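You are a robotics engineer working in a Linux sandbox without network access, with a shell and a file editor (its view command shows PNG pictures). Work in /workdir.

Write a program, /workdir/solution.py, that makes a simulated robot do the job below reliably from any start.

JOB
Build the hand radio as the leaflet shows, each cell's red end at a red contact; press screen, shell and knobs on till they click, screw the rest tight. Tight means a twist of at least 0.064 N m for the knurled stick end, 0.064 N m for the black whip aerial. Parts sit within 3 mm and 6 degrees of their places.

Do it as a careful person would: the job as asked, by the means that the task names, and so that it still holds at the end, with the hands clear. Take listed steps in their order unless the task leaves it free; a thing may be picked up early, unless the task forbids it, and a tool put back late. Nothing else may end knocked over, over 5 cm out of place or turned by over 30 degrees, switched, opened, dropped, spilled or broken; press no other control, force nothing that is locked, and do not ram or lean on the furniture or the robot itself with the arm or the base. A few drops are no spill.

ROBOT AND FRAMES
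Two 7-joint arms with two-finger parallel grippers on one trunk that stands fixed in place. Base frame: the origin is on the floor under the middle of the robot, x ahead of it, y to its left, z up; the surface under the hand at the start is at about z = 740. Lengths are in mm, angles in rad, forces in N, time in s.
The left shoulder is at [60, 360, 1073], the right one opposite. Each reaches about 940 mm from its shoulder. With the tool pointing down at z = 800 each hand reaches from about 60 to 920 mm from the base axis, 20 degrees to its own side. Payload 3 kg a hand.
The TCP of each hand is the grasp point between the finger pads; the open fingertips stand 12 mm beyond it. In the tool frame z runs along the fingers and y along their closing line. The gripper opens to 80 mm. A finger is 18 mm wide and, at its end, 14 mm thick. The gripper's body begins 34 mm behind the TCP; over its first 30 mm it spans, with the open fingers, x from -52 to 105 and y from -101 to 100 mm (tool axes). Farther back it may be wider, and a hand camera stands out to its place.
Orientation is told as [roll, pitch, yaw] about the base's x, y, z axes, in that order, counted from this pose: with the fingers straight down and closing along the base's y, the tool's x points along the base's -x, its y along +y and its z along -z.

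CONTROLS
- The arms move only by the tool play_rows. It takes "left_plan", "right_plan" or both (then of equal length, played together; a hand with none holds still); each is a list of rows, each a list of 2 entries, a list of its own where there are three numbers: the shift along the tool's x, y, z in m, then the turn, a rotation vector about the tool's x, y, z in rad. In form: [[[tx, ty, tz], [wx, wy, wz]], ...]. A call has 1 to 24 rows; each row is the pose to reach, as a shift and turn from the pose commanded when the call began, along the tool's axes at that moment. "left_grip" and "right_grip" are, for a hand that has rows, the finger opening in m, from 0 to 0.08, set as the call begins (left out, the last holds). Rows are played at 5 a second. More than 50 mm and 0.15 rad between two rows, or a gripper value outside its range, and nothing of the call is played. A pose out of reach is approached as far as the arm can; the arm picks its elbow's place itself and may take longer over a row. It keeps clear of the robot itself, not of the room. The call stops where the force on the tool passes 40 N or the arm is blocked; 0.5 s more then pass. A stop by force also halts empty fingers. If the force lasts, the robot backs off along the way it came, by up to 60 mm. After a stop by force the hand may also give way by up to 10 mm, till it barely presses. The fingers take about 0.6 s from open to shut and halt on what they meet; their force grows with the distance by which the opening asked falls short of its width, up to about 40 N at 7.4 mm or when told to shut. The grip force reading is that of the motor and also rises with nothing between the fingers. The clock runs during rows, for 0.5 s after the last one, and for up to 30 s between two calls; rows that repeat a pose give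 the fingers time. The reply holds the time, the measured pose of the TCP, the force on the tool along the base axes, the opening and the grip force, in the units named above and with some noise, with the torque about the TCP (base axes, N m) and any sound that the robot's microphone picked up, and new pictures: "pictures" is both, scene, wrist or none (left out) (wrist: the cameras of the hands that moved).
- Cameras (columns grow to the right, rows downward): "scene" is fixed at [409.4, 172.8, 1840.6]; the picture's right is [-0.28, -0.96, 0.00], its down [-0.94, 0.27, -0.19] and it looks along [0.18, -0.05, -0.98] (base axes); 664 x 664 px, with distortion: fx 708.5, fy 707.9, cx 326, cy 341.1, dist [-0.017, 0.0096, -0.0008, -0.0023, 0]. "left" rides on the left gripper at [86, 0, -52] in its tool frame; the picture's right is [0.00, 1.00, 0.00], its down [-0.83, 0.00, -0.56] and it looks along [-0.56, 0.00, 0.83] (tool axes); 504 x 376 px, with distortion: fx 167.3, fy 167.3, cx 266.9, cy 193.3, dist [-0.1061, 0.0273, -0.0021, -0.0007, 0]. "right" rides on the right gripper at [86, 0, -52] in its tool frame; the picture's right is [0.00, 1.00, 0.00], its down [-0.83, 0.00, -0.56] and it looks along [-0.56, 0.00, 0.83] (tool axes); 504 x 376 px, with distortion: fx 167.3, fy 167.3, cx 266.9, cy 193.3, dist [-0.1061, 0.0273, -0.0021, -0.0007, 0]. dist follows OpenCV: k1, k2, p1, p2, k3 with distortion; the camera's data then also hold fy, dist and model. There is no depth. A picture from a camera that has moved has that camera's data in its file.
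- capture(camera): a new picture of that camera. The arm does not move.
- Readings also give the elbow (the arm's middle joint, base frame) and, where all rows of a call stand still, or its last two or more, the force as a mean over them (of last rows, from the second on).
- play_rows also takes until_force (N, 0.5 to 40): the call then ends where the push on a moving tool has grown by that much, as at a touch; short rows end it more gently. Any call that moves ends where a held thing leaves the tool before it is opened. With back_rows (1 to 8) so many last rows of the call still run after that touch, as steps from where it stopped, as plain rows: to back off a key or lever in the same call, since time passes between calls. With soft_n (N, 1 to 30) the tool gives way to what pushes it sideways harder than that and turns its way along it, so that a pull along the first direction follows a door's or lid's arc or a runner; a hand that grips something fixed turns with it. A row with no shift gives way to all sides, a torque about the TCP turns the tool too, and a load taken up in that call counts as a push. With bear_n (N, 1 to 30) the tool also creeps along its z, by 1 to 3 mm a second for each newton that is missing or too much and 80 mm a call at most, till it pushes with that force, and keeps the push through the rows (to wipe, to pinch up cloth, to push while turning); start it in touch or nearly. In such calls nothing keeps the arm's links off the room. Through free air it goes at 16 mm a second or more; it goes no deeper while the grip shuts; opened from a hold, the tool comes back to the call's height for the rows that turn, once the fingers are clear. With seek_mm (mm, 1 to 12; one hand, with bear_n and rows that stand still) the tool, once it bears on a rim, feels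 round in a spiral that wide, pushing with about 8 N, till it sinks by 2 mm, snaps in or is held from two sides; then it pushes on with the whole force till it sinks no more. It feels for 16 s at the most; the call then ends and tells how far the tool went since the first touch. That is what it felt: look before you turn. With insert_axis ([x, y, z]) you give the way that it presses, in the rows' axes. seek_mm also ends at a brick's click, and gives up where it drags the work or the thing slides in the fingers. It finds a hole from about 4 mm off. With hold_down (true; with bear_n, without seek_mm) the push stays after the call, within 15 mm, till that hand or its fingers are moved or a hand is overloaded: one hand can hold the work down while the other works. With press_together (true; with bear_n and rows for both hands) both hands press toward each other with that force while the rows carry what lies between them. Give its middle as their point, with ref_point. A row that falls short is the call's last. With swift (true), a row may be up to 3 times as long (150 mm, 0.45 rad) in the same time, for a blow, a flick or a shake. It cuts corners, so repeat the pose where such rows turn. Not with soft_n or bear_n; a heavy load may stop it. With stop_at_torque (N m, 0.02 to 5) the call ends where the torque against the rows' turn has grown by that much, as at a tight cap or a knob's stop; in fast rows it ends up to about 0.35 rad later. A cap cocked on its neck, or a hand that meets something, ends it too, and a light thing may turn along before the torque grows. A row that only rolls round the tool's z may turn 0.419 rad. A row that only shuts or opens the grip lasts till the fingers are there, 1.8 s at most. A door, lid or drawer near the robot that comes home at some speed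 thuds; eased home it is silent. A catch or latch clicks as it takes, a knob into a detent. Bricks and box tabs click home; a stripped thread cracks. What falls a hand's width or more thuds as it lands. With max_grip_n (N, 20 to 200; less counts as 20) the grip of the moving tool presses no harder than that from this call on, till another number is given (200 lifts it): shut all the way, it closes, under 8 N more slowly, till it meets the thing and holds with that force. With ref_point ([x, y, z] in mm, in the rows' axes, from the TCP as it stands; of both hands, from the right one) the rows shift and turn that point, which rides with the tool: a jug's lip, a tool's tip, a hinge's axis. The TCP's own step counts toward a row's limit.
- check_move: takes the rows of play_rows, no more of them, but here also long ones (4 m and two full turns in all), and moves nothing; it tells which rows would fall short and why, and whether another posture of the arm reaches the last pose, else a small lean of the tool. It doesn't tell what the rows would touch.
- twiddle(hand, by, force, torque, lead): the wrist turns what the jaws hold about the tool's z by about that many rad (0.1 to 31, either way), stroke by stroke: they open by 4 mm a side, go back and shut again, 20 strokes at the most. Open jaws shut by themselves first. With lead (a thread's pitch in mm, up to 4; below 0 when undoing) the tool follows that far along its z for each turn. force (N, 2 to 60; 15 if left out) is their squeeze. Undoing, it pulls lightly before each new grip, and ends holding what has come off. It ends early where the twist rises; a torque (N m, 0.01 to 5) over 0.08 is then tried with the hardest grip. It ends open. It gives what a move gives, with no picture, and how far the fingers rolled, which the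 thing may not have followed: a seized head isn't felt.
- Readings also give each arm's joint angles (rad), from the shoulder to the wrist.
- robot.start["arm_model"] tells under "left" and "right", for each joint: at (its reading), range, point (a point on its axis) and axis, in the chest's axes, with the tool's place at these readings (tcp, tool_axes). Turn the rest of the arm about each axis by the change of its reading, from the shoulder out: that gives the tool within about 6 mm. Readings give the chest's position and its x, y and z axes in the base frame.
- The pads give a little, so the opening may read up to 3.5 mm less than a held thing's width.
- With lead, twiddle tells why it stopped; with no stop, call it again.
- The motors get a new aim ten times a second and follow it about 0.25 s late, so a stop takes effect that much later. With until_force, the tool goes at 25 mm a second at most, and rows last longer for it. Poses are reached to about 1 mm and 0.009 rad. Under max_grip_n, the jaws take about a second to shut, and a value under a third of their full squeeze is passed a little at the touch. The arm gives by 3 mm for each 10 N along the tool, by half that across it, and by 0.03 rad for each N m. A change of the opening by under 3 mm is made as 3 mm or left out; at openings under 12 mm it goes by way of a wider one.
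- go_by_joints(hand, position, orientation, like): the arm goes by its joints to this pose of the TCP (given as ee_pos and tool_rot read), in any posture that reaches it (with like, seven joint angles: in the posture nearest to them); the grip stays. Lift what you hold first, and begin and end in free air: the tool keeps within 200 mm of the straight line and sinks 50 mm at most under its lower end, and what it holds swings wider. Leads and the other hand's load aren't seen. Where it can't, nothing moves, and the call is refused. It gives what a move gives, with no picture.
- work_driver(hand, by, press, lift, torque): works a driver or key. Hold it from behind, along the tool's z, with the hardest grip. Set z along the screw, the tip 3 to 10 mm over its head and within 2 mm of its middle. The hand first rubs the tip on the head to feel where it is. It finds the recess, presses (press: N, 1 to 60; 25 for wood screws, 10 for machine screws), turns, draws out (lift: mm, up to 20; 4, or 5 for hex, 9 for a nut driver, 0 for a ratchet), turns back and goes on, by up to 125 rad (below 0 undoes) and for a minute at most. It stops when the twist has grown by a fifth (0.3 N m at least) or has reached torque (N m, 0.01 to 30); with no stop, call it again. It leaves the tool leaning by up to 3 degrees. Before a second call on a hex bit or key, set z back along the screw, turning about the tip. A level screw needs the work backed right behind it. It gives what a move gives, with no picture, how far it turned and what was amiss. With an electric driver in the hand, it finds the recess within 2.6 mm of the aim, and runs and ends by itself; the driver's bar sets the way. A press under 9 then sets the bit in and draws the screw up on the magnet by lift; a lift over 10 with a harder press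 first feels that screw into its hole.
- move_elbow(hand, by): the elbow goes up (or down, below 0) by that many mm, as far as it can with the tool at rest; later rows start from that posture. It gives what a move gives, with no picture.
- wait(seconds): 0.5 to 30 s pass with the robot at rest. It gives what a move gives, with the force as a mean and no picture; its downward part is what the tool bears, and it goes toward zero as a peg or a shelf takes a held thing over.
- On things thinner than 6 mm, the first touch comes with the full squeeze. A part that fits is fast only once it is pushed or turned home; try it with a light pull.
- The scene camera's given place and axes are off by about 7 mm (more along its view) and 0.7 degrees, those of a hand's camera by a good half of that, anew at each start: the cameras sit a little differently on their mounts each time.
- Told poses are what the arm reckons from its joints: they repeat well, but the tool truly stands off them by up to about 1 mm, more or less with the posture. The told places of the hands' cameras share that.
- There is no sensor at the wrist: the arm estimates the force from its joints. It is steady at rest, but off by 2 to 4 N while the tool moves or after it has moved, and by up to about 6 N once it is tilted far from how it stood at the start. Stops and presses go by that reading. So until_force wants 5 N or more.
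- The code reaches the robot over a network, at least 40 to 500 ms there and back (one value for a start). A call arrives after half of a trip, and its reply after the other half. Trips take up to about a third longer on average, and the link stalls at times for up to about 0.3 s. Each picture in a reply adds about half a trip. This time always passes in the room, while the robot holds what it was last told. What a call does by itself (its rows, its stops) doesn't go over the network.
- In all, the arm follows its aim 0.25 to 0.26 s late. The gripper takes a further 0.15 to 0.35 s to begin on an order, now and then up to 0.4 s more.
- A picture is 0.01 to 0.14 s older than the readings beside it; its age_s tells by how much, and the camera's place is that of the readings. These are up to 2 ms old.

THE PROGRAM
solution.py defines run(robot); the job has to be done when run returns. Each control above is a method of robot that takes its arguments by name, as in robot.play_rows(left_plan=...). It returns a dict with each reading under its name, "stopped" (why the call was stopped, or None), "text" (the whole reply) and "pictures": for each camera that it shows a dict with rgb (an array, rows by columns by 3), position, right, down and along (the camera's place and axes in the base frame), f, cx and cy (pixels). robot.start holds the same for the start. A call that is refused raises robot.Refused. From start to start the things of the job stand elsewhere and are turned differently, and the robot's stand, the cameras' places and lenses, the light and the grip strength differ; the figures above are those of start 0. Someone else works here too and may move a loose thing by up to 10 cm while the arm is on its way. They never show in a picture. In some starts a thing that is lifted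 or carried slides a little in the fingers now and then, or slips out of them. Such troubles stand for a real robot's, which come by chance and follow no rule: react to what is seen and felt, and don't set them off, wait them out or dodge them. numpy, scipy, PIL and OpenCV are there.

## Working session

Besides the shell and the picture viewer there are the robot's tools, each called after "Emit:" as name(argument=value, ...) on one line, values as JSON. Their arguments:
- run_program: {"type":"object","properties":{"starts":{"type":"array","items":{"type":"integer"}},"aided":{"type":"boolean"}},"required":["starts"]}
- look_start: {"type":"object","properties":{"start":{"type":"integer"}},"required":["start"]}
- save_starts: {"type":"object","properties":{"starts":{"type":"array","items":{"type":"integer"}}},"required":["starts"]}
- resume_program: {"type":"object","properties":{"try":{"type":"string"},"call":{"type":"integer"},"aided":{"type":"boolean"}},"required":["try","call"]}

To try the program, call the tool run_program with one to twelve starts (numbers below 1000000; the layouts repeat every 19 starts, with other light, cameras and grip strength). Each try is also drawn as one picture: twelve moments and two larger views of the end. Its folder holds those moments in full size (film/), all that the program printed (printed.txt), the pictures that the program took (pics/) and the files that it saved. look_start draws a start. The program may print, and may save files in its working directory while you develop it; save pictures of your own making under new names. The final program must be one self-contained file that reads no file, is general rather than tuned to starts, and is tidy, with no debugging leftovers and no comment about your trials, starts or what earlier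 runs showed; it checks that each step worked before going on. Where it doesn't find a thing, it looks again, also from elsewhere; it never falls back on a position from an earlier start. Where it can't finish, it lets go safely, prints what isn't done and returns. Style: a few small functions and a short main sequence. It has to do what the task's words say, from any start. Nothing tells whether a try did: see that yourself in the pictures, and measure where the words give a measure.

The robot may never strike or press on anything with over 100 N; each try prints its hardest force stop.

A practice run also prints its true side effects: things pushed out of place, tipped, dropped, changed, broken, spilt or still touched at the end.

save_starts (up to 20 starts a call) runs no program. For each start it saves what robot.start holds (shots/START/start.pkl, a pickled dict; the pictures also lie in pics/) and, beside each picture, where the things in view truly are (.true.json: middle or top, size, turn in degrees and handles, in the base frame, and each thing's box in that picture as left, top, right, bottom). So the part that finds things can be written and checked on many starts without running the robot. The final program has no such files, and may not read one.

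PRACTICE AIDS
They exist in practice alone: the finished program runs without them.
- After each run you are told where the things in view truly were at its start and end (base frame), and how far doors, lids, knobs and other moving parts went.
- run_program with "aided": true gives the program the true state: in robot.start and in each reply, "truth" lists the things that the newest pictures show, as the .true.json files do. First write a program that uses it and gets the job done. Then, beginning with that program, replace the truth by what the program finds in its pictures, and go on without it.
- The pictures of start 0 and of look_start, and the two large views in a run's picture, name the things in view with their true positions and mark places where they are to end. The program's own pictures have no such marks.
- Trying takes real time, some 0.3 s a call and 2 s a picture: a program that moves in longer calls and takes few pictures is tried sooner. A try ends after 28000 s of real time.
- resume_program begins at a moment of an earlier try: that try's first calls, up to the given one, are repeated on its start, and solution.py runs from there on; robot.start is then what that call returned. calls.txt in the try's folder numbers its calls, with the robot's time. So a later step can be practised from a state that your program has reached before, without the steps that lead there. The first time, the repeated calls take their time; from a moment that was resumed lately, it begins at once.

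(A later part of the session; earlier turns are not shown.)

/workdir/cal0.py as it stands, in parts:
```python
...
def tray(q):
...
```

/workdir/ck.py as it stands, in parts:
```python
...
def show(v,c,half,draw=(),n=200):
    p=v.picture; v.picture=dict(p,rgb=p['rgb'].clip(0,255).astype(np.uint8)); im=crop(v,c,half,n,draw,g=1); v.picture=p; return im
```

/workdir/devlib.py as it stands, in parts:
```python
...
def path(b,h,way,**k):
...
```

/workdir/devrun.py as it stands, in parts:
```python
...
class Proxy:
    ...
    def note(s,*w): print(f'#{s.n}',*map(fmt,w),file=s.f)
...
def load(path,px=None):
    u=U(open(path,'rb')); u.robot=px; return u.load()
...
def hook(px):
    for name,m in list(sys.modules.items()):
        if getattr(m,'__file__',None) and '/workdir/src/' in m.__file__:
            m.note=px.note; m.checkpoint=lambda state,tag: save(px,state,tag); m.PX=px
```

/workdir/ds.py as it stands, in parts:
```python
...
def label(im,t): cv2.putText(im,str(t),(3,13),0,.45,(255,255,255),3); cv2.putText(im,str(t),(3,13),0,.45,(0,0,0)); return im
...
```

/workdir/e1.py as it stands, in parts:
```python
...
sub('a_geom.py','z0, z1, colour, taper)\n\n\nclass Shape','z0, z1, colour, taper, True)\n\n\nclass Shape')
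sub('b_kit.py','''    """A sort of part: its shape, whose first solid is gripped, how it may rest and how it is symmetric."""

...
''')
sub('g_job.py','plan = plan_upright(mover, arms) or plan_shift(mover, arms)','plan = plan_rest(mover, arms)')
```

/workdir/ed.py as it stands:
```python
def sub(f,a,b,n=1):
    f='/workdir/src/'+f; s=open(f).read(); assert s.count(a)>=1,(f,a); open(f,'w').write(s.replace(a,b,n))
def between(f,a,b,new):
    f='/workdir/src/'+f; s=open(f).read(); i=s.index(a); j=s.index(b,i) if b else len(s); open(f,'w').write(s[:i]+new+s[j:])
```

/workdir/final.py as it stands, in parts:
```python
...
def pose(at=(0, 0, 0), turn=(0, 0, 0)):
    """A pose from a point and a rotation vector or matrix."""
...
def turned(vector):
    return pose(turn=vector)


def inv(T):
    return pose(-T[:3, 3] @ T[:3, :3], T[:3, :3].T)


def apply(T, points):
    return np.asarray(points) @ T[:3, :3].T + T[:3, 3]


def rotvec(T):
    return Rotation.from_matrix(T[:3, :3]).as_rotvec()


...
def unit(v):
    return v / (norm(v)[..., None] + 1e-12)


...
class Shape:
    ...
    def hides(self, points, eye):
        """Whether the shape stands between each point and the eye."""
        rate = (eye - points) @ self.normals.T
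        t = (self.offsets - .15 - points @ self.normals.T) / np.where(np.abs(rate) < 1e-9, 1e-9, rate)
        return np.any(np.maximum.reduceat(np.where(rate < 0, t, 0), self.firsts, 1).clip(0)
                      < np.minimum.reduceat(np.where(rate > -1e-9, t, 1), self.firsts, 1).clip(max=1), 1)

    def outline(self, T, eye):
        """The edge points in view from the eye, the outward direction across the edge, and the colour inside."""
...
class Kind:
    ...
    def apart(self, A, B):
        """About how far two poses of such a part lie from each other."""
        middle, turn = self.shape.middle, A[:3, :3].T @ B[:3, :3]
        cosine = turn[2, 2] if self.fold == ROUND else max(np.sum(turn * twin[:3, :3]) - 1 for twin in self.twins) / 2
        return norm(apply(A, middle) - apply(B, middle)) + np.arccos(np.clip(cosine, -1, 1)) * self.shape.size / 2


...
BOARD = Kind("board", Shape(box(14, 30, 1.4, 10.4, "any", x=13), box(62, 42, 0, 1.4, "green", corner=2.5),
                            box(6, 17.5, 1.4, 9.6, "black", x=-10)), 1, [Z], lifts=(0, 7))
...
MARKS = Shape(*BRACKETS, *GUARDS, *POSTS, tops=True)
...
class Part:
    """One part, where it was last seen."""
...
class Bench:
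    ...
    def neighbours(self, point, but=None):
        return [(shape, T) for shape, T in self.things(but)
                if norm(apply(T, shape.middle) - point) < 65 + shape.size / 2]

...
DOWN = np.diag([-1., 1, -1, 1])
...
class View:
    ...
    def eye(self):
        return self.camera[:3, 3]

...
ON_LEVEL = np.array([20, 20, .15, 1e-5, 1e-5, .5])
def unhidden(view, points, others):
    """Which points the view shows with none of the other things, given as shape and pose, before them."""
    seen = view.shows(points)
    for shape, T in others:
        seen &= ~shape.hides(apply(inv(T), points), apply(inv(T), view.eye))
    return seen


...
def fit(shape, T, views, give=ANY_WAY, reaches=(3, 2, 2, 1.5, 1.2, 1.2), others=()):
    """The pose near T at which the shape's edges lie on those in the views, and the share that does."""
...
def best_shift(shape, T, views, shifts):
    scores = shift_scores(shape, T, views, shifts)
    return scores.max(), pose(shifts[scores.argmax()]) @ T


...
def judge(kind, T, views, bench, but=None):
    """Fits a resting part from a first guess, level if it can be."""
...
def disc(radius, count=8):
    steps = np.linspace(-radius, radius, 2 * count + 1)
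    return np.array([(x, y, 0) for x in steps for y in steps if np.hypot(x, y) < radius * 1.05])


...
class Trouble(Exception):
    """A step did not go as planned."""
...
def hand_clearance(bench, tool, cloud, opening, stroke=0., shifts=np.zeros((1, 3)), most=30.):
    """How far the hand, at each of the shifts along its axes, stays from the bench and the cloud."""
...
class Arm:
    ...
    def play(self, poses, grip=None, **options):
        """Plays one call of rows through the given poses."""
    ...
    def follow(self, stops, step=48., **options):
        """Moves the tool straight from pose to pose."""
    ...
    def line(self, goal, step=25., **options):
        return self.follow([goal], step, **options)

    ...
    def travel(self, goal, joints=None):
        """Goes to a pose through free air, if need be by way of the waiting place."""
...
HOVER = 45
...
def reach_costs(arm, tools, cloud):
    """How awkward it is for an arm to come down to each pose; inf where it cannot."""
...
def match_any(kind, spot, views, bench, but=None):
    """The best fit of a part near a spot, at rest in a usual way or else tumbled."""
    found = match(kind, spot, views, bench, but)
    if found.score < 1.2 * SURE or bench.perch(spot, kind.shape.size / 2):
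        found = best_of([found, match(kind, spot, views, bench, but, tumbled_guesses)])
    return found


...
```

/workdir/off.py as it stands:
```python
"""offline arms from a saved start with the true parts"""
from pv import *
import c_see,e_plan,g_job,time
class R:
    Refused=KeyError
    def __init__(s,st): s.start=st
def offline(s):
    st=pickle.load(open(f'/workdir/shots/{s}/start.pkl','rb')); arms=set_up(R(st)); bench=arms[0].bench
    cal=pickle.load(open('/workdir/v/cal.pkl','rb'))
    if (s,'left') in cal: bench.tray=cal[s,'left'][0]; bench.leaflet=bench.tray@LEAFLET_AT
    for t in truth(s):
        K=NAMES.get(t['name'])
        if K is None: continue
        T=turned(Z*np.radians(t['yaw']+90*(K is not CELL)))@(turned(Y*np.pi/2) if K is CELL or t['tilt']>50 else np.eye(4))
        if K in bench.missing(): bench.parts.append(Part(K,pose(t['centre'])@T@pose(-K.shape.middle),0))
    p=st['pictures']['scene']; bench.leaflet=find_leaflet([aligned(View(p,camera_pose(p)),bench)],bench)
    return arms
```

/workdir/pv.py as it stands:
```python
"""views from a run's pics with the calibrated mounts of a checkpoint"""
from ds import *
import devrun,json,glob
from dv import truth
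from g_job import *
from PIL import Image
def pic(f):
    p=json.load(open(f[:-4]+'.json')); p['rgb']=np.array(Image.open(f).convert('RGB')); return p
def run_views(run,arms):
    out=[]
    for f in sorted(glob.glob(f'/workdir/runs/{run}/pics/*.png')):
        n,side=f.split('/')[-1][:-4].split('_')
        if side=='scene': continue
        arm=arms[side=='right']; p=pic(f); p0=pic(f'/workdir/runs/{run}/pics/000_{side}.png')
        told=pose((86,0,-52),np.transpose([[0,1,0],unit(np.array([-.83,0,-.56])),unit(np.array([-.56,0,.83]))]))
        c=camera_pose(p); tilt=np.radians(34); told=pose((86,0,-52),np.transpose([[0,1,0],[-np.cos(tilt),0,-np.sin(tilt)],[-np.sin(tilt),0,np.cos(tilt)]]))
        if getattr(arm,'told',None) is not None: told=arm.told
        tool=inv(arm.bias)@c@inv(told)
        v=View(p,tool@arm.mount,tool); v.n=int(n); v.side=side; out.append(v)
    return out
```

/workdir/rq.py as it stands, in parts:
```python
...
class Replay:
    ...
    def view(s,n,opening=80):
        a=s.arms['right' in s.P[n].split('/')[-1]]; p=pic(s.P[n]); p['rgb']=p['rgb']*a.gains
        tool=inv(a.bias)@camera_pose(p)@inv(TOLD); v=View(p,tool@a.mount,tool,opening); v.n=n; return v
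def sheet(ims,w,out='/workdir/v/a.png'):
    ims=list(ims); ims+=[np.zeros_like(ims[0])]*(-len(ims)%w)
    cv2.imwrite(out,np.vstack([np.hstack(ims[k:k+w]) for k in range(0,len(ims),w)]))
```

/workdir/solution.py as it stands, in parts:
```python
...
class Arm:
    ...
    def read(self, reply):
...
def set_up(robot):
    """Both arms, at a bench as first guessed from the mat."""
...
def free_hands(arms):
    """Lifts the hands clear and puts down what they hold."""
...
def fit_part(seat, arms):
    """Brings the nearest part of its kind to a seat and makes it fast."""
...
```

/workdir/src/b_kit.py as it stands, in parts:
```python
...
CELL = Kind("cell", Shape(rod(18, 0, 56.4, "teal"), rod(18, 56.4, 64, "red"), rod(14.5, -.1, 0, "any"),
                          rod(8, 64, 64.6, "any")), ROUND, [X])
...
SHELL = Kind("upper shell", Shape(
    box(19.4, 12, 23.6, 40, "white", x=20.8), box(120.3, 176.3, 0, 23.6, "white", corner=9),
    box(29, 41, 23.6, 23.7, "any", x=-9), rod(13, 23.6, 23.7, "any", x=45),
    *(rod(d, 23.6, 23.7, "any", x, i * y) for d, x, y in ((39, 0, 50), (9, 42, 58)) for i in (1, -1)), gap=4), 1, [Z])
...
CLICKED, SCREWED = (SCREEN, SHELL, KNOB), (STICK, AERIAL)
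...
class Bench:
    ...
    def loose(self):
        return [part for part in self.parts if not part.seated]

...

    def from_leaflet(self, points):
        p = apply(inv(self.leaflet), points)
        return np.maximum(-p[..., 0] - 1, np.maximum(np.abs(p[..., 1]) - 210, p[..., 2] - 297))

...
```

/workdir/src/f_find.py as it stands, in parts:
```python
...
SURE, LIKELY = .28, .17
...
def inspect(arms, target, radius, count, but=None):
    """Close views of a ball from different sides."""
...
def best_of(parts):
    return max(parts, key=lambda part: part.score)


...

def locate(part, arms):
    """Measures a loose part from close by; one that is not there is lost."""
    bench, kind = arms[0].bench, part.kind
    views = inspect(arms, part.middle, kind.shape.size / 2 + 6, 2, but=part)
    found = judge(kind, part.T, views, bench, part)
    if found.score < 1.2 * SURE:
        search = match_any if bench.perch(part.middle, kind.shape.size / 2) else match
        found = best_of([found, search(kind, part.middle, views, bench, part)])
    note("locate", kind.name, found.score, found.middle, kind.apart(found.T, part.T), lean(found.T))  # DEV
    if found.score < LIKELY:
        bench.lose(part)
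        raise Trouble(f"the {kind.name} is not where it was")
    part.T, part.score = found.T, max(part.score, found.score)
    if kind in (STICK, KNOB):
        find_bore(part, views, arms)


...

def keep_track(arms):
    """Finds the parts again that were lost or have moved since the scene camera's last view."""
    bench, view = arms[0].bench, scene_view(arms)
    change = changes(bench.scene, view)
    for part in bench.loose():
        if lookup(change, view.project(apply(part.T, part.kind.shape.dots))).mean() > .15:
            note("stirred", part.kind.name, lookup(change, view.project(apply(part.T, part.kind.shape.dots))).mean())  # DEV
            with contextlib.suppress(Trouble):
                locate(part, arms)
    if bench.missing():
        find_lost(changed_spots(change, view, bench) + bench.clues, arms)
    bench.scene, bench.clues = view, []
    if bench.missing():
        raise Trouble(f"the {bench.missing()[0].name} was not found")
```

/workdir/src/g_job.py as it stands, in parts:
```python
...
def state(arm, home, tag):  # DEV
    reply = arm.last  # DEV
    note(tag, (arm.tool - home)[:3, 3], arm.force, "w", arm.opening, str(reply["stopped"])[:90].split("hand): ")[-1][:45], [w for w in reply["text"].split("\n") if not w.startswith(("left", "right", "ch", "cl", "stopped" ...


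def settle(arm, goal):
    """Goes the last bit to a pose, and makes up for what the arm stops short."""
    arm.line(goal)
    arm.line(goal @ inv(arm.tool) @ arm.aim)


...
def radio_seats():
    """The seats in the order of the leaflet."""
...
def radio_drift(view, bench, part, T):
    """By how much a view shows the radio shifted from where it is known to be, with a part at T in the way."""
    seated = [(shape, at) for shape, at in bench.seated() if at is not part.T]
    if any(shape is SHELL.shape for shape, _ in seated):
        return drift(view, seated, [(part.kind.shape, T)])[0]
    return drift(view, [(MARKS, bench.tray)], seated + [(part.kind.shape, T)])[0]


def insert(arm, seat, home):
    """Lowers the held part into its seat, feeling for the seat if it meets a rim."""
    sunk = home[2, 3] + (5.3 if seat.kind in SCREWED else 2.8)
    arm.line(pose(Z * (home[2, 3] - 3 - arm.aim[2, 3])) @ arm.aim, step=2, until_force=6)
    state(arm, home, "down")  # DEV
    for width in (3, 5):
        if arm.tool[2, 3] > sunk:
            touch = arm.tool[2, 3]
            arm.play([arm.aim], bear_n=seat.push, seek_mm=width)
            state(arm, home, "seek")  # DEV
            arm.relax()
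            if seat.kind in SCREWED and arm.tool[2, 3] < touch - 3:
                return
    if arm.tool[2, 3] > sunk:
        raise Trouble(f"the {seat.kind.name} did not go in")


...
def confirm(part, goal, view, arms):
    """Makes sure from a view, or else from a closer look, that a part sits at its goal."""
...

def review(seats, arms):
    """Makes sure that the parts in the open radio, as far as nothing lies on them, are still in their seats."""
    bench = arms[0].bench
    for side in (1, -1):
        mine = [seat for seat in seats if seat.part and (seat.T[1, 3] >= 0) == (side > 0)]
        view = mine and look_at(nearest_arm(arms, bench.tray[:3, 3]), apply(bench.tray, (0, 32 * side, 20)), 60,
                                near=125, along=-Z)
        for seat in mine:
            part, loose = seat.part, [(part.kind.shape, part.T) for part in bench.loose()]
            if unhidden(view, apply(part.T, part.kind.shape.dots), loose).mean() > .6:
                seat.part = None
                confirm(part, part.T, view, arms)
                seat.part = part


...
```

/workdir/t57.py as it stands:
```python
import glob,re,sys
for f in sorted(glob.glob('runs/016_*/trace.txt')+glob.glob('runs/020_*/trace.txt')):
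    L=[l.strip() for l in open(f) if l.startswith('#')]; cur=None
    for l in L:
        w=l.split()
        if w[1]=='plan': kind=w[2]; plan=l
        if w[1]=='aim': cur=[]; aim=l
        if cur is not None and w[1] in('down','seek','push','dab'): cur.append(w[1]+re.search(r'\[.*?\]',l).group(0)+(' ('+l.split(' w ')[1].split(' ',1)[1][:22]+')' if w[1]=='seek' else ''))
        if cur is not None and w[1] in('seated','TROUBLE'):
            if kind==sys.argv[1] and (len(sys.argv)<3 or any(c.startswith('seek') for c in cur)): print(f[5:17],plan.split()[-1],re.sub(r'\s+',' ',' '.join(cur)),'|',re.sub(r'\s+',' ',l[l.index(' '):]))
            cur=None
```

```bash
cd /workdir; cat > t58.py <<'EOF'
from rq import *
from f_find import *
import time
Q=Replay('021_start205'); b=Q.bench
def refit(V,T0):
    grid=np.vstack([disc(9,9)+Z*z for z in (0,2,4,6)])
    G=[best_shift(MARKS,T0@turned(Z*a),V,grid)[1] for a in (-.05,0,.05)]
    return max((fit(MARKS,T,V) for T in G),key=lambda f:f[1])
for N in ((121,123),(194,),(207,209,211),(220,222,224,226),(220,222),(322,324,326),(363,365),(363,365,367,369,371),(450,452),(450,452,454,456),(538,540,542),(586,)):
    V=[Q.view(n,20) for n in N]; t=time.time()
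    T,s=refit(V,b.tray); D=inv(b.tray)@T
    print(N,D[:3,3],rotvec(D).round(3)*1000,round(s,2),round(fit(MARKS,b.tray,V,ON_LEVEL*.05)[1],2),round(time.time()-t,1))
EOF
OMP_NUM_THREADS=1 python t58.py; for k in sender speaker board screen pot red blue upper knob stick aerial; do python t57.py $k s | cut -c1-250; done
```

```text
(121, 123) [-0.04 -0.07  0.01] [ 2. -0. -0.] 0.9 0.9 0.2
(194,) [-2.06  6.15  2.73] [-18.  -4. -66.] 0.25 0.38 0.1
(207, 209, 211) [ 5.93 -0.59  2.66] [ -1. -50.  10.] 0.79 0.15 0.2
(220, 222, 224, 226) [ 5.77 -0.41  2.54] [  0. -46.   9.] 0.82 0.14 0.3
(220, 222) [ 5.75 -0.4   2.5 ] [ -0. -47.   9.] 0.86 0.13 0.2
(322, 324, 326) [ 1.51 -0.24  2.7 ] [  3. -45.  29.] 0.79 0.25 0.2
(363, 365) [ 2.24 -0.26  2.58] [  0. -44.  26.] 0.84 0.17 0.2
(363, 365, 367, 369, 371) [ 2.34 -0.27  2.55] [  1. -45.  26.] 0.83 0.16 0.4
(450, 452) [-2.91 -2.9   4.15] [ -2. -36.  44.] 0.38 0.26 0.1
(450, 452, 454, 456) [ 2.83 -0.    2.13] [  2. -46.  28.] 0.75 0.21 0.3
(538, 540, 542) [3.52 0.01 2.55] [  1. -47.  28.] 0.83 0.15 0.3
(586,) [ 0.28 -0.35 -0.26] [0. 1. 8.] 0.8 0.79 0.1
016_start153 5.77e-08 down[ 0.19 -0.92 7.35] seek[-0.11 -0.82 0.25] (it sank and bears agai) push[ 0.09 -0.72 0.15] |  seated sender [ 0.49 0.37 -0.58] 1.12 0.692
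016_start154 4.71e-08 down[ 0.42 -1.09 8.28] seek[-0.58 1.81 0.18] (it sank and bears agai) push[-0.28 1.71 0.08] |  seated sender [ 0.31 0.3 -0.41] 0.76 0.604
016_start159 6.14e-08 down[0.41 0.12 7.76] seek[0.41 0.52 0.16] (it sank and bears agai) push[0.51 0.32 0.06] |  seated sender [ 0.57 -0.29 -0.05] 0.997 0.679
020_start160 3.65e-08 down[0.88 1.34 6.88] seek[ 0.08 1.04 -0.22] (it sank and bears agai) push[ 0.58 1.14 -0.22] |  seated sender [ 0.61 -0.1 -0.54] 1.02 0.597
020_start168 5.58e-08 down[0.35 0.52 7.34] seek[-1.35 1.02 0.44] (it sank and bears agai) push[-0.75 1.12 0.14] |  seated sender [ 0.31 0.06 -0.12] 0.584 0.707
020_start176 4.94e-08 down[ 0.63 -0.01 7.08] seek[ 0.23 -0.11 -0.12] (it sank and bears agai) push[ 0.53 -0.21 -0.12] |  seated sender [ 0.17 -0.02 0.17] 0.616 0.628
020_start186 3.33e-08 down[0.33 0.31 5.28] seek[ 1.23 -0.49 -0.02] (it sank and bears agai) push[ 1.73 -0.59 -0.12] |  seated sender [ 0.65 0.06 -0.06] 0.822 0.739
016_start154 4.71e-08 down[0.87 0.74 4.77] seek[-0.43 -1.46 -1.03] (it sank and bears agai) push[ 0.17 -1.06 -1.43] |  seated speaker [-0.23 -0.29 -0.05] 0.436 0.589
016_start156 1.59e-07 down[-0.29 -0.17 5.08] seek[-1.09 -0.67 0.28] (it sank and bears agai) push[-0.69 -0.77 0.18] |  seated speaker [-0.32 0.25 -0.24] 0.496 0.578
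016_start157 1.12e-07 down[ 1.23 -0.06 6.01] seek[-1.57 -0.56 -0.09] (it sank and bears agai) push[-1.17 -1.06 -0.19] |  seated speaker [-0.22 0.34 0.25] 0.57 0.545
020_start170 7.15e-08 down[0.52 0.9 5.28] seek[-1.08 -0.6 -0.32] (it sank and bears agai) push[-0.68 -0.8 -0.42] |  seated speaker [-0.12 -0.05 0.18] 0.238 0.604
020_start176 4.94e-08 down[0.06 0.5 5.95] seek[ 0.36 -0.4 -0.05] (it sank and bears agai) push[ 0.66 -0.9 -0.15] |  seated speaker [-0. 0.26 -0.03] 0.338 0.551
020_start169 8.56e-08 down[0.35 0.11 4.87] seek[-1.05 -0.89 -0.13] (it sank and bears agai) push[-0.55 -0.69 -0.23] |  seated board [-0.46 -0.32 0.15] 1.1 0.609
016_start156 1.59e-07 down[-0.01 0.13 6.82] seek[-1.61 0.53 0.52] (it sank and bears agai) push[-0.41 -0.37 0.02] |  seated screen [-0.65 0.67 0.53] 1.25 0.766
020_start166 6.66e-08 down[0.46 0.17 6.66] seek[-2.24 -0.73 0.66] (it sank and bears agai) push[-1.04 -1.13 0.06] |  seated screen [ 0.14 -0.52 0.2 ] 0.749 0.651
016_start153 5.77e-08 down[ 0.15 -0.61 6.62] seek[-0.55 -0.51 0.02] (it sank and bears agai) push[-0.35 -0.41 -0.08] |  seated pot [ 0.35 -0.43 0.39] 0.898 0.63
016_start154 4.71e-08 down[ 0.56 -0.03 6.64] seek[0.36 0.07 0.44] (it sank and bears agai) push[0.36 0.17 0.44] |  seated pot [ 0.09 -0.3 0.53] 0.874 0.716
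016_start155 5.37e-08 down[0.61 0.47 6.49] seek[-0.39 0.07 0.29] (it sank and bears agai) push[0.01 0.07 0.19] |  seated pot [ 0.34 -0.42 0.39] 0.931 0.623
016_start161 3.37e-07 down[-0.16 -0.21 6.53] seek[-1.56 -1.01 0.93] (it sank and bears agai) push[-0.76 -0.81 0.63] |  seated pot [ 0.06 -0.87 0.43] 1.28 0.658
016_start162 2.41e-07 down[ 0.46 -0.55 6.87] seek[ 0.16 -0.35 0.57] (it sank and bears agai) push[0.26 0.15 0.47] |  seated pot [ 0.33 -0.36 0.48] 0.816 0.604
016_start162 2.41e-07 down[ 0.62 -0.19 6.78] seek[-0.58 -0.49 0.48] (it sank and bears agai) push[-0.28 -0.29 0.38] |  seated pot [ 0.16 -0.28 0.51] 0.861 0.621
016_start163 1.01e-07 down[ 0.14 -0.13 5.95] seek[-1.16 -0.83 0.05] (it sank and bears agai) push[-1.06 -0.73 -0.05] |  seated pot [-0.2 -0.81 0.08] 1.09 0.663
016_start163 1.01e-07 down[ 0.43 -0.33 6.11] seek[-0.27 -0.73 0.21] (it sank and bears agai) push[ 0.13 -0.63 0.01] |  seated pot [ 0.6 -0.33 0.34] 1.12 0.605
016_start164 1.61e-07 down[ 0.46 -0.09 5.88] seek[ 0.36 0.11 -0.22] (it sank and bears agai) push[ 0.46 0.31 -0.32] |  seated pot [ 0.53 -0.32 -0.01] 0.842 0.698
020_start160 3.65e-08 down[ 0.1 -0.05 6.62] seek[ 0.2 -0.15 0.42] (it sank and bears agai) push[0.4 0.25 0.42] |  seated pot [-0.18 0.15 -0.01] 0.406 0.645
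020_start160 3.65e-08 down[-0.07 -0.09 6.59] seek[-1.17 -0.69 0.29] (it sank and bears agai) push[-0.97 -0.59 0.19] |  seated pot [ 0.03 -0.23 0.49] 0.771 0.708
020_start165 1.41e-07 down[ 0.62 -0.53 5.98] seek[-1.88 0.27 0.18] (it sank and bears agai) push[-1.38 0.07 0.08] |  seated pot [-0.27 0.13 0.16] 0.761 0.766
020_start168 5.58e-08 down[ 0.23 -0.06 6.27] seek[-0.57 0.54 0.37] (it sank and bears agai) push[-0.17 0.34 0.27] |  seated pot [0.29 0.19 0.07] 0.653 0.724
020_start168 5.58e-08 down[0.53 0.01 6.57] seek[-1.17 -2.39 0.27] (it sank and bears agai) push[-0.77 -2.39 0.27] |  seated pot [ 0.46 -0.57 0.51] 1.36 0.557
020_start176 4.94e-08 down[-0.22 -0.11 6.82] seek[ 0.08 -0.71 0.62] (it sank and bears agai) push[ 0.58 -0.71 0.42] |  seated pot [0.58 0.14 0.29] 0.877 0.771
020_start186 3.33e-08 down[-0.44 -0.04 7.47] seek[0.76 0.66 0.57] (it sank and bears agai) push[1.16 0.56 0.47] |  seated pot [0.71 0.7 0.48] 1.28 0.734
020_start187 1.19e-07 down[0.66 0.09 6.79] seek[0.06 0.29 0.49] (it sank and bears agai) push[ 0.46 -0.01 0.39] |  seated pot [0.65 0.33 0.92] 1.45 0.691
016_start154 4.71e-08 down[ 0.39 -0.22 7.27] seek[-0.81 0.48 -0.03] (it sank and bears agai) push[-0.31 0.48 -0.33] |  seated red gimbal [0.28 0.41 0.49] 1 0.541
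016_start157 1.12e-07 down[ 0.59 -0.19 7.71] seek[-0.41 0.41 2.71] (it sank and bears agai) push[-0.21 0.11 2.21] |  seated red gimbal [ 0.57 -0.05 -0.99] 1.4 0.649
016_start164 1.61e-07 down[-1.02 -0.88 15.44] seek[4.68 1.22 8.14] (it sank and bears agai) seek[ 2.18 -2.18 7.94] (None ['the left tool w) |  TROUBLE the red gimbal did not go in
016_start164 1.61e-07 down[-0.22 0.64 7.8 ] seek[0.98 0.04 0. ] (it sank and bears agai) push[ 1.28 0.04 -0.1 ] |  seated red gimbal [ 1.13 0.1 -0.47] 1.41 0.695
020_start167 0 down[ 0.65 -0.38 7.15] seek[ 0.25 -0.48 -0.15] (it sank and bears agai) push[ 0.65 -0.48 -0.25] |  seated red gimbal [ 0.07 -0.09 -0.47] 0.723 0.602
020_start169 8.56e-08 down[ 1.21 -0.12 7.09] seek[-0.59 0.38 -0.71] (it sank and bears agai) push[-0.49 0.18 -0.81] |  seated red gimbal [-0.16 0.4 -0.29] 0.69 0.59
020_start171 1.76e-07 down[-0.88 0.14 6.12] seek[-0.88 1.44 -0.48] (None ['the left tool w) push[-0.58 1.14 -0.48] |  seated red gimbal [-0.45 -0.01 -0.55] 0.953 0.572
020_start186 3.33e-08 down[ 0. -0.07 7.08] seek[-0.5 0.23 -0.22] (it sank and bears agai) push[-0.3 0.13 -0.32] |  seated red gimbal [ 0.32 -0.04 -0.51] 0.939 0.59
016_start153 5.77e-08 down[-1.83 1.62 7.38] seek[0.77 3.82 7.48] (None ['the left tool w) seek[4.87 7.82 7.48] (None ['the left tool w) |  TROUBLE the blue gimbal did not go in
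016_start154 4.71e-08 down[ 0.36 -0.43 6.67] seek[ 0.76 -0.23 -0.53] (it sank and bears agai) push[ 0.76 -0.53 -0.73] |  seated blue gimbal [ 0.47 -0.65 -0.11] 1.11 0.493
016_start157 1.12e-07 down[ 1.55 -0.54 7.1 ] seek[-1.35 -0.24 0.9 ] (it sank and bears agai) push[-1.35 -0.14 0.7 ] |  seated blue gimbal [-0.99 0.32 -0.44] 1.36 0.561
016_start159 6.14e-08 down[-0.53 0.06 7.61] seek[-1.13 -0.64 -0.19] (it sank and bears agai) push[-0.73 -0.74 -0.29] |  seated blue gimbal [ 0.55 -0.7 -0.87] 1.34 0.601
016_start161 3.37e-07 down[0.1 0.46 7.21] seek[-0.2 -0.14 0.21] (it sank and bears agai) push[ 0.1 -0.04 0.11] |  seated blue gimbal [ 0.26 -0.79 -0.82] 1.5 0.647
020_start165 1.41e-07 down[-0.27 -0.13 7.03] seek[ 0.83 -0.13 0.03] (it sank and bears agai) push[ 0.93 -0.53 -0.17] |  seated blue gimbal [ 1.39 -0.27 -0.72] 1.67 0.664
020_start169 8.56e-08 down[-0.03 -0.4 6.92] seek[ 0.37 -1.5 1.22] (it sank and bears agai) push[ 0.47 -1.6 1.12] |  seated blue gimbal [ 0.27 -0.85 -0.51] 1.29 0.593
020_start176 4.94e-08 down[-0.21 -0.24 5.97] seek[-2.11 -1.64 -1.13] (None ['the left tool w) push[-2.11 -1.64 -1.23] |  seated blue gimbal [-1.01 0.22 -0.08] 1.32 0.583
020_start187 1.19e-07 down[0.16 0.21 6.93] seek[ 0.66 0.91 -0.47] (it sank and bears agai) push[ 0.96 0.91 -0.57] |  seated blue gimbal [ 1.33 0.09 -0.82] 1.72 0.602
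020_start167 0 down[-0.04 -0.54 12.6 ] seek[1.56 0.56 4.3 ] (it sank and bears agai) seek[-0.34 -0.24 1.6 ] (it sank and bears agai) push[ 0.06 -0.04 1.5 ] |  seated upper shell [ 0.76 -0.54 -0.32] 1.73 0.797
016_start157 1.12e-07 down[ 0.05 -0.05 5.3 ] seek[-2.75 -0.15 5.7 ] (it sank and bears agai) seek[0.65 0.25 4.5 ] (it sank and bears agai) push[ 0.85 -0.15 4.5 ] |  seated stick end [-0.95 0.28 -0.33] 1.19 0.708
020_start176 4.94e-08 down[0.71 0.92 8.13] seek[ 0.91 -2.28 2.93] (it sank and bears agai) |  seated stick end [-1.03 0.14 -0.69] 1.33 0.707
016_start158 4.21e-08 down[-0.25 -0.52 8.66] seek[ 0.95 -0.62 2.76] (it sank and bears agai) push[ 1.15 -0.22 2.56] |  seated aerial [ 0.08 -0.92 -0.36] 2.81 0.67
020_start160 3.65e-08 down[ 0.91 -0.03 22.22] seek[ 1.31 0.37 16.32] (it sank and bears agai) |  seated aerial [-0.13 -0.01 0.74] 1.14 0.709
020_start176 4.94e-08 down[-0.25 0.41 6.56] seek[1.95 0.71 2.06] (None ['the right tool ) |  seated aerial [ 0.22 -0.33 0.57] 0.96 0.707
```

```bash
cd /workdir; cat > t59.py <<'EOF'
from rq import *
from g_job import *
Q=Replay('021_start208'); b=Q.bench; print(sorted(Q.scenes))
S=radio_seats()[:10]
b.parts=[]
for s in S:
    p=Part(s.kind,b.tray@s.T,.5); p.seated=True; b.parts.append(p); s.part=p
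sc=sorted(Q.scenes); i=int(sys.argv[1]); N=[n for n in Q.P if sc[i]<n<sc[i+1]]; print(N)
v=Q.view(N[0],30); ims=[]
for s in S:
    part=s.part; goal=part.T; shape=part.kind.shape
    if s.T[1,3]<0: continue
    shown=pose(radio_drift(v,b,part,goal))@goal; others=b.neighbours(goal[:3,3],part)
    T,share=fit(shape,shown,[v],np.array([1,1,2,.03,.03,.03]),others=others)
    print(part.kind.name,round(share,2),round(part.kind.apart(T,shown),1),round(unhidden(v,shape.outline(goal,v.eye)[0],others).mean(),2))
board=S[4].part
V=[Q.view(n,30) for n in N]
for k in range(1,len(V)-1):
    f=judge(BOARD,board.T,V[k:k+2],b,board); g=match_any(BOARD,board.middle,V[k:k+2],b,board); print(V[k].n,f.score,BOARD.apart(f.T,board.T),g.score,BOARD.apart(g.T,board.T))
sheet([label(show(v,board.middle,60,[(BOARD.shape,board.T)],n=400),v.n) for v in V[:6]],3)
EOF
OMP_NUM_THREADS=1 python t59.py 12
```

```text
[0, 143, 144, 172, 196, 220, 243, 266, 289, 313, 341, 364, 387, 400, 421, 436, 451, 472, 491, 510, 524]
[389, 391, 393]
cell 0.57 1.7 1.0
sender 0.49 0.7 0.91
speaker 0.45 1.0 0.77
board 0.42 0.5 0.68
screen 0.48 1.8 1.0
pot 0.54 1.2 0.85
red gimbal 0.56 2.1 0.97
391 0.20794867186828583 1.5907969784597606 0.3400774508648771 17.686883722717543
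```

View /workdir/v/a.png

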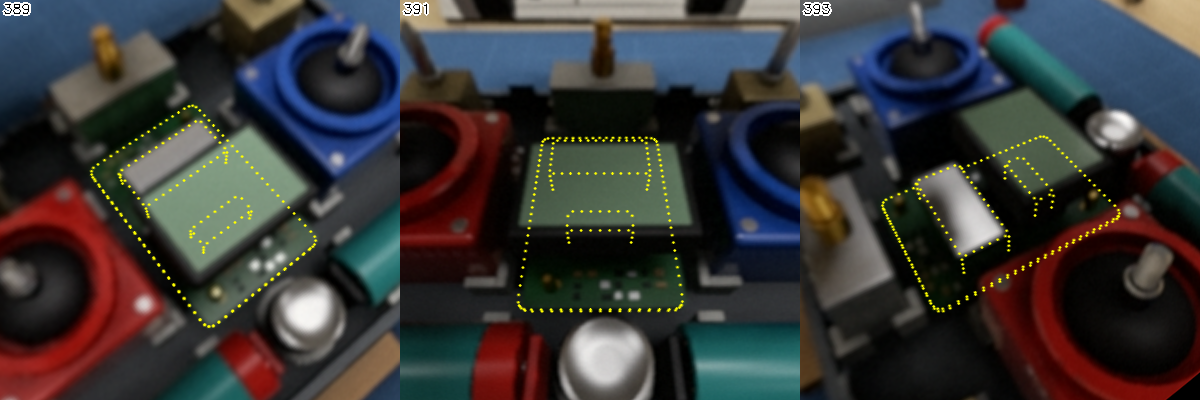

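```bash
cd /workdir; cat > t60.py <<'EOF'
import glob,re,collections,numpy as np
D=collections.defaultdict(list)
for f in sorted(glob.glob('runs/016_*/trace.txt')+glob.glob('runs/020_*/trace.txt')):
    L=[l.strip() for l in open(f) if l.startswith('#')]; prev=''
    for i,l in enumerate(L):
        w=l.split()
        if w[1]=='seated':
            kind=l.split('seated ')[1].split(' [')[0]; apart,share=map(float,w[-2:])
            first=prev in('push','dab','twiddle','HEARD')
            D[kind,first].append(share)
            if share<.42 or apart>2.5: print(f[5:17],'placed' if first else 'review',kind,apart,share,'->',re.sub(r'\s+',' ',[m for m in L[i+1:i+4] if 'locate' in m][0]) if any('locate' in m for m in L[i+1:i+4]) else None, [m for m in L[i+1:i+4] if 'TROUBLE' in m] or '')
        prev=w[1]
for k,v in sorted(D.items()): print(k,len(v),np.percentile(v,[0,10,50]).round(2))
EOF
python t60.py | cut -c1-200
```

```text
016_start152 review red gimbal 2.65 0.597 -> #458 locate red gimbal 0.374 [700.89 99.32 777.51] 1.76 0.0066 
016_start152 review cell 4.82e-07 0.0 -> #500 locate cell 0 [655.78 98.7 765.66] 4.82e-07 1.57 
016_start154 placed cell 2.19 0.408 -> #144 locate cell 0.337 [604.51 46.24 764.07] 3.25 1.56 
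016_start154 review blue gimbal 2.56 0.66 -> #469 locate blue gimbal 0.425 [651.51 -49.89 777.37] 1.58 0.00808 
016_start156 placed aerial 2.84 0.701 -> #617 locate aerial 0.557 [744.81 49.06 827.36] 1.41 0.00258 
016_start157 review blue gimbal 2.52 0.585 -> #460 locate blue gimbal 0.428 [649.03 -99.62 777.15] 1.39 0.00931 
016_start158 placed aerial 2.81 0.67 -> #623 locate aerial 0.52 [744.8 -50.02 827.74] 0.915 0.00421 
016_start163 placed aerial 2.98 0.624 -> #606 locate aerial 0.575 [695.07 -49.86 828.01] 0.694 0.00255 
016_start164 review blue gimbal 2.66 0.612 -> #629 locate blue gimbal 0.427 [ 650.22 -149.56 777.3 ] 0.568 0.00731 
020_start167 review sender 3.37 0.552 -> #420 locate sender 0.355 [745.51 98.58 773.89] 2.19 0.0264 
020_start167 placed aerial 2.65 0.625 -> #772 locate aerial 0.496 [745.32 99.64 827.88] 1.05 0.00507 
020_start168 review blue gimbal 2.81 0.556 -> #410 locate blue gimbal 0.355 [700.66 -50.72 777.82] 1.55 0.0235 
020_start169 review speaker 1.24 0.419 -> #446 locate speaker 0.386 [657.22 -99.74 762.19] 0.645 0.0087 
020_start169 placed aerial 2.75 0.604 -> #663 locate aerial 0.56 [744.93 -99.64 827.54] 0.965 0.00361 
020_start172 review blue gimbal 3.12 0.625 -> #394 locate blue gimbal 0.396 [ 700.54 -150.02 776.8 ] 1.42 0.00652 
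020_start176 review red gimbal 3.06 0.606 -> #395 locate red gimbal 0.5 [650.09 1.2 777.46] 1.15 0.00685 
('aerial', True) 23 [0.6  0.62 0.68]
('blue gimbal', False) 26 [0.48 0.51 0.57]
('blue gimbal', True) 24 [0.49 0.56 0.6 ]
('board', False) 42 [0.43 0.46 0.51]
('board', True) 24 [0.61 0.63 0.69]
('cell', False) 95 [0.   0.6  0.68]
('cell', True) 48 [0.41 0.44 0.54]
('knob', True) 46 [0.6  0.72 0.77]
('pot', False) 73 [0.55 0.62 0.67]
('pot', True) 48 [0.51 0.6  0.66]
('red gimbal', False) 29 [0.48 0.51 0.56]
('red gimbal', True) 24 [0.54 0.59 0.64]
('screen', False) 40 [0.48 0.5  0.56]
('screen', True) 24 [0.61 0.63 0.69]
('sender', False) 42 [0.46 0.56 0.6 ]
('sender', True) 24 [0.58 0.59 0.66]
('speaker', False) 42 [0.42 0.45 0.51]
('speaker', True) 24 [0.5  0.52 0.56]
('stick end', True) 46 [0.49 0.57 0.67]
('upper shell', True) 24 [0.74 0.78 0.83]
```

```bash
cd /workdir; python - <<'EOF'
from ed import *
sub('b_kit.py','''    def from_leaflet(self, points):''','''    def covered(self, part):
        """Whether another part lies over much of this one."""
        points, sky = apply(part.T, part.kind.shape.dots), part.middle + 1000 * Z
        return any(other.kind.shape.hides(apply(inv(other.T), points), apply(inv(other.T), sky)).mean() > .25
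                   for other in self.parts if other is not part)

    def from_leaflet(self, points):''')
sub('f_find.py','''def locate(part, arms):
    """Measures a loose part from close by; one that is not there is lost."""''','''def locate(part, arms, margin=1.):
    """Measures a part from close by; a new pose must fit better by the margin. One that is not there is lost."""''')
sub('f_find.py','''        found = best_of([found, search(kind, part.middle, views, bench, part)])
''','''        other = search(kind, part.middle, views, bench, part)
        found = other if other.score > margin * found.score or found.score < LIKELY else found
''')
sub('g_job.py','''        locate(part, arms)
        if part.kind.apart(part.T, goal) > 3.5:''','''        locate(part, arms, margin=1.5)
        if part.kind.apart(part.T, goal) > 3.5:''')
sub('g_job.py','''        mine = [seat for seat in seats if seat.part and (seat.T[1, 3] >= 0) == (side > 0)]
''','''        mine = [seat for seat in seats if seat.part and (seat.T[1, 3] >= 0) == (side > 0)
                and not bench.covered(seat.part)]
''')
sub('g_job.py','''            part, loose = seat.part, [(part.kind.shape, part.T) for part in bench.loose()]
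            if unhidden(view, apply(part.T, part.kind.shape.dots), loose).mean() > .6:
                seat.part = None
                confirm(part, part.T, view, arms)
                seat.part = part
''','''            part, seat.part = seat.part, None
            confirm(part, part.T, view, arms)
            seat.part = part
''')
between('g_job.py','def insert(arm, seat, home):','    for width in (3, 5):','''def lower(arm, home, step):
    """Lowers the hand till the held part bears on something; gives how far above its home that is."""
    arm.line(pose(Z * (home[2, 3] - 3 - arm.aim[2, 3])) @ arm.aim, step=step, until_force=6)
    state(arm, home, "down")  # DEV
    return arm.tool[2, 3] - home[2, 3]


def thread_cell(arm, home):
    """Lowers a cell between its contacts, trying again along its length where an end meets one."""
    along = arm.bench.tray[:3, 1]
    for shift in (1.1, -1.1, 2.2, -2.2, 0):
        if lower(arm, home, 1) < 6:
            return
        arm.line(pose(20 * Z) @ home)
        settle(arm, pose(18 * Z + shift * along) @ home)
    raise Trouble("the cell did not pass its contacts")


def insert(arm, seat, home):
    """Lowers the held part into its seat, feeling for the seat if it meets a rim."""
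    sunk = home[2, 3] + (5.3 if seat.kind in SCREWED else 2.8)
    if seat.kind is CELL:
        thread_cell(arm, home)
    else:
        lower(arm, home, 2)
''')
sub('g_job.py','''def review(seats, arms):''','''def radio_shift(views, bench):
    """The move by which some views show the radio off its place; none if they leave doubt."""
    shape, T = next((thing for thing in bench.seated() if thing[0] is SHELL.shape), (MARKS, bench.tray))
    others = [(part.kind.shape, part.T) for part in bench.parts if part.kind.shape is not shape]
    grid = np.vstack([disc(18, 12) + Z * z for z in (1, 3, 5)])
    guesses = [best_shift(shape, T @ turned(Z * spin), views, grid)[1] for spin in np.arange(-3, 4) * .04]
    found, share = max((fit(shape, guess, views, others=others) for guess in [T, *guesses]), key=lambda f: f[1])
    note("radio", (found - T)[:3, 3], rotvec(found @ inv(T)) * 1000, share)  # DEV
    return found @ inv(T) if share > .55 else np.eye(4)


def nudge(arms, point, way):
    """Pushes a level way from a point with the tips of the shut fingers, if they have room there."""
    bench, cloud = arms[0].bench, arms[0].bench.cloud()
    tip = pose(point, Z * np.arctan2(-way[1], -way[0])) @ turned(Y * .25) @ pose(9 * X + 12 * Z)
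    tools = [tip @ turned(Z * spin) @ DOWN for spin in (0, np.pi)]
    options = [(cost, arm, tool) for arm in arms for cost, tool in zip(reach_costs(arm, tools, cloud), tools)
               if cost < np.inf and hand_clearance(bench, tool, cloud, 0) > 0]
    note("nudge", point, way, [(o[0], o[1].side) for o in options])  # DEV
    for _, arm, tool in sorted(options, key=lambda option: option[0])[:1]:
        arm.travel(pose(Z * HOVER) @ tool)
        arm.play([arm.aim], grip=0)
        if not arm.line(tool, until_force=6)["stopped"]:
            arm.line(pose(way) @ tool, step=2, until_force=10)
            state(arm, pose(way) @ tool, "nudged")  # DEV
        arm.follow([tool, pose(Z * HOVER) @ tool])


def square_radio(arms):
    """Pushes the radio back between its chocks if it has ridden up on one."""
    bench = arms[0].bench
    middle, walls = apply(bench.tray, 9.5 * Z), np.array([60 * X, -60 * X, 88 * Y, -88 * Y]) @ bench.tray[:3, :3].T
    for _ in range(3):
        moves = apply(radio_shift(inspect(arms, middle, 70, 2), bench), middle + walls) - middle - walls
        if moves[:, 2].max() < 3.5:
            return
        out, wall = max(zip(np.sum(moves * unit(walls), 1), walls), key=lambda pair: pair[0])
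        nudge(arms, middle + wall + unit(wall) * (out + 4), -unit(wall) * (out + 5))


def review(seats, arms):''')
sub('g_job.py','''            keep_track(arms)
            if seat.kind is SHELL''','''            keep_track(arms)
            if shaken:
                square_radio(arms)
            if seat.kind is SHELL''')
EOF
cat > t61.py <<'EOF'
from rq import *
import g_job,time
from g_job import *
from ck import Run
g_job.note=lambda *w: print('   ',*w)
Q=Replay('021_start205'); b=Q.bench; S=radio_seats()
def seated(b,k):
    b.parts=[Part(s.kind,b.tray@s.T,.5) for s in S[:k]]
    for p in b.parts: p.seated=True
for N,k in (((121,123),0),((209,211),1),((220,222),1),((324,326),1),((363,365),2),((450,452),2),((538,540),2)):
    seated(b,k); t=time.time(); print(N); radio_shift([Q.view(n,20) for n in N],b)
print(time.time()-t)
Q=Replay('021_start208'); b=Q.bench; seated(b,10)
print([b.covered(p) for p in b.parts])
for N in ((389,391),(391,393),(389,393)): radio_shift([Q.view(n,30) for n in N],b)
EOF
OMP_NUM_THREADS=1 python t61.py
```

```text
(121, 123)
    radio [-0.03 -0.07  0.01] [ 1.48 -0.25 -0.15] 0.8987198997118728
(209, 211)
    radio [ 5.92 -0.62  2.7 ] [ -0.4  -50.73  10.29] 0.8179150733307768
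(220, 222)
    radio [ 5.76 -0.41  2.48] [ -0.31 -47.11   9.39] 0.8675580264128064
(324, 326)
    radio [ 1.56 -0.3   2.73] [  3.86 -46.12  29.2 ] 0.8382806304566343
(363, 365)
    radio [ 2.26 -0.25  2.55] [  0.21 -44.91  26.04] 0.8644363777450033
(450, 452)
    radio [-0.29 -1.45  2.97] [  6.95 -37.33  34.69] 0.4773314366350536
(538, 540)
    radio [3.45 0.09 2.43] [  1.03 -45.63  27.74] 0.8914948046492422
0.3856332302093506
[False, False, False, False, True, False, False, False, False, False]
    radio [ 0.49 -0.59 -0.32] [1.28 4.53 2.25] 0.6752684425503892
    radio [ 0.55 -0.73 -0.35] [0.03 4.49 1.22] 0.589649706020147
    radio [ 0.66 -0.54 -0.34] [ 3.55 -3.14  1.39] 0.6202751270329058
```

Emit:
save_starts(starts=[205])

```text
shots/205: start.pkl, pics/000_scene.true.json, pics/000_right.true.json, pics/000_left.true.json
```

```bash
cd /workdir; cat > t62.py <<'EOF'
from off import *
class Stop(Exception): pass
for s in range(19):
    arms=offline(s); b=arms[0].bench; b.missing=lambda: []; out=[]; S=radio_seats(); k0=0
    def nt(*w):
        out.append(len(w[-1])); raise Stop
    g_job.note=nt
    for k in (0,10,15):
        for seat in S[k0:k]:
            L=[p for p in b.loose() if p.kind is seat.kind]
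            if L: L[0].T,L[0].seated=b.tray@seat.T,True
        k0=k
        for wall in np.array([60*X,-60*X,88*Y,-88*Y])@b.tray[:3,:3].T:
            try: nudge(arms,apply(b.tray,9.5*Z)+wall+unit(wall)*8,-unit(wall)*9)
            except Stop: pass
        out.append('|')
    print(s,*out,flush=True)
EOF
OMP_NUM_THREADS=1 python t62.py
cat > sol_sq.py <<'EOF'
import sys,traceback,pickle
def run(robot):
    sys.path[:0]=['/workdir','/workdir/src']
    import devrun, g_job as m, rq, off, numpy as np
    from g_job import inv,pose,Z,X,Y
    st=pickle.load(open('/workdir/shots/205/start.pkl','rb'))
    a0=m.set_up(rq.R(st)); rq.TOLD=a0[0].mount
    Q=rq.Replay('021_start205'); arms=Q.arms; b=Q.bench
    o=off.offline(15)[0].bench; b.parts=o.parts; b.leaflet=o.leaflet; b.missing=lambda: []
    c=min((p for p in b.parts if p.kind is m.CELL),key=lambda p:p.middle[0]); c.T=pose((474,-4,749),X*np.pi/2)@pose(-m.CELL.shape.middle)
    px=devrun.Proxy(robot); devrun.hook(px); r=robot.wait(seconds=.5)
    for a in arms:
        a.robot=px; a.read(r); a.aim=a.tool; a.posture=a.joints; px.note(a.side,a.tool[:3,3],a.home[:3,3],(inv(a0[0].mount)@a0[1].mount)[:3,3])
    seats=m.SEATS=m.radio_seats(); rd=m.radio_drift; settle=m.settle
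    try:
        m.square_radio(arms)
        for seat,dy in zip(seats,(1.7,-2.5)):
            def tc(arm,home,tc=m.thread_cell):
                home=pose(dy*Y)@home; settle(arm,pose(20*Z)@home); tc(arm,home)
            old=m.thread_cell; m.thread_cell=tc
            try: m.fit_part(seat,arms)
            except m.Trouble as t: px.note('TROUBLE',t); m.free_hands(arms)
            m.thread_cell=old
        m.square_radio(arms)
    except Exception: px.note(traceback.format_exc()); print('CRASH')
EOF
rm v/rq_021_start205.pkl; cp sol_sq.py solution.py
```

```text
0 0 4 2 0 | 0 4 2 0 | 0 4 2 0 |
1 0 4 4 0 | 0 4 4 0 | 0 4 4 0 |
2 0 4 0 0 | 0 4 3 0 | 0 4 3 0 |
3 1 4 4 2 | 1 4 4 2 | 1 4 4 2 |
4 0 4 2 0 | 0 4 2 0 | 0 4 2 0 |
5 1 4 4 0 | 1 4 4 0 | 1 4 4 0 |
6 0 4 3 0 | 0 4 3 0 | 0 4 3 0 |
7 1 4 0 0 | 1 4 2 0 | 1 4 2 0 |
8 0 4 3 0 | 0 4 3 0 | 0 4 3 0 |
9 0 0 3 0 | 0 4 3 0 | 0 4 3 0 |
10 0 4 3 0 | 0 4 3 0 | 0 4 3 0 |
11 1 4 4 2 | 1 4 4 2 | 1 4 4 2 |
12 1 4 4 2 | 1 4 4 2 | 1 4 4 2 |
13 0 4 2 0 | 0 4 2 0 | 0 4 2 0 |
14 0 4 3 0 | 0 4 3 0 | 0 4 3 0 |
15 0 4 2 0 | 0 4 2 0 | 0 4 2 0 |
16 0 4 2 0 | 0 4 2 0 | 0 4 2 0 |
17 0 4 4 0 | 0 4 4 0 | 0 4 4 0 |
18 0 4 2 0 | 0 4 2 0 | 0 4 2 0 |
```

Emit:
resume_program(try="021_start205", call=182, aided=true)

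```text
start 205: the program ran to its end; ended at 517 s after 33 calls; force stops 0; side effects: radio cell1 is still touched; picture: runs/023_start205/film.png
truly, at the start (base frame, mm): round cell middle [534.0, 410.0, 754.0], turned -17.0 degrees; red stick gimbal middle [794.0, 462.0, 773.0], turned -81.0 degrees; trim pot middle [536.0, 105.0, 761.0], turned 128.0 degrees; round cell middle [640.0, 475.0, 758.0], turned 68.0 degrees; blue stick gimbal middle [715.0, 340.0, 773.0], turned -90.0 degrees; trim pot middle [506.0, 250.0, 761.0], turned 153.0 degrees; small speaker middle [814.0, 283.0, 758.0], turned 87.0 degrees; main circuit board middle [681.0, 265.0, 761.0], turned -90.0 degrees; sender module middle [736.0, 468.0, 769.0], turned -137.0 degrees; radio screen middle [904.0, 393.0, 752.0], turned 54.0 degrees; upper radio shell middle [705.0, -145.0, 769.0], turned -90.0 degrees; orange trim knob middle [545.0, -239.0, 747.0], turned -94.0 degrees; orange trim knob middle [591.0, -308.0, 750.0], turned -3.0 degrees; knurled stick end middle [581.0, 43.0, 755.0], turned 28.0 degrees; knurled stick end middle [582.0, -74.0, 755.0], turned 127.0 degrees; black whip aerial middle [805.0, -60.0, 790.0], turned -90.0 degrees
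truly, at the end (base frame, mm): round cell middle [661.0, 148.0, 766.0], turned -89.0 degrees; red stick gimbal middle [794.0, 462.0, 773.0], turned -81.0 degrees; trim pot middle [536.0, 105.0, 761.0], turned 128.0 degrees; round cell middle [657.0, 51.0, 811.0], turned -90.0 degrees; blue stick gimbal middle [715.0, 340.0, 773.0], turned -90.0 degrees; trim pot middle [506.0, 250.0, 761.0], turned 153.0 degrees; small speaker middle [814.0, 283.0, 758.0], turned 87.0 degrees; main circuit board middle [681.0, 265.0, 761.0], turned -90.0 degrees; sender module middle [736.0, 468.0, 769.0], turned -137.0 degrees; radio screen middle [904.0, 393.0, 752.0], turned 54.0 degrees; upper radio shell middle [705.0, -145.0, 769.0], turned -90.0 degrees; orange trim knob middle [545.0, -239.0, 747.0], turned -94.0 degrees; orange trim knob middle [591.0, -308.0, 750.0], turned -3.0 degrees; knurled stick end middle [580.0, 44.0, 755.0], turned 28.0 degrees; knurled stick end middle [582.0, -73.0, 755.0], turned 125.0 degrees; black whip aerial middle [805.0, -60.0, 790.0], turned -90.0 degrees
CRASH
```

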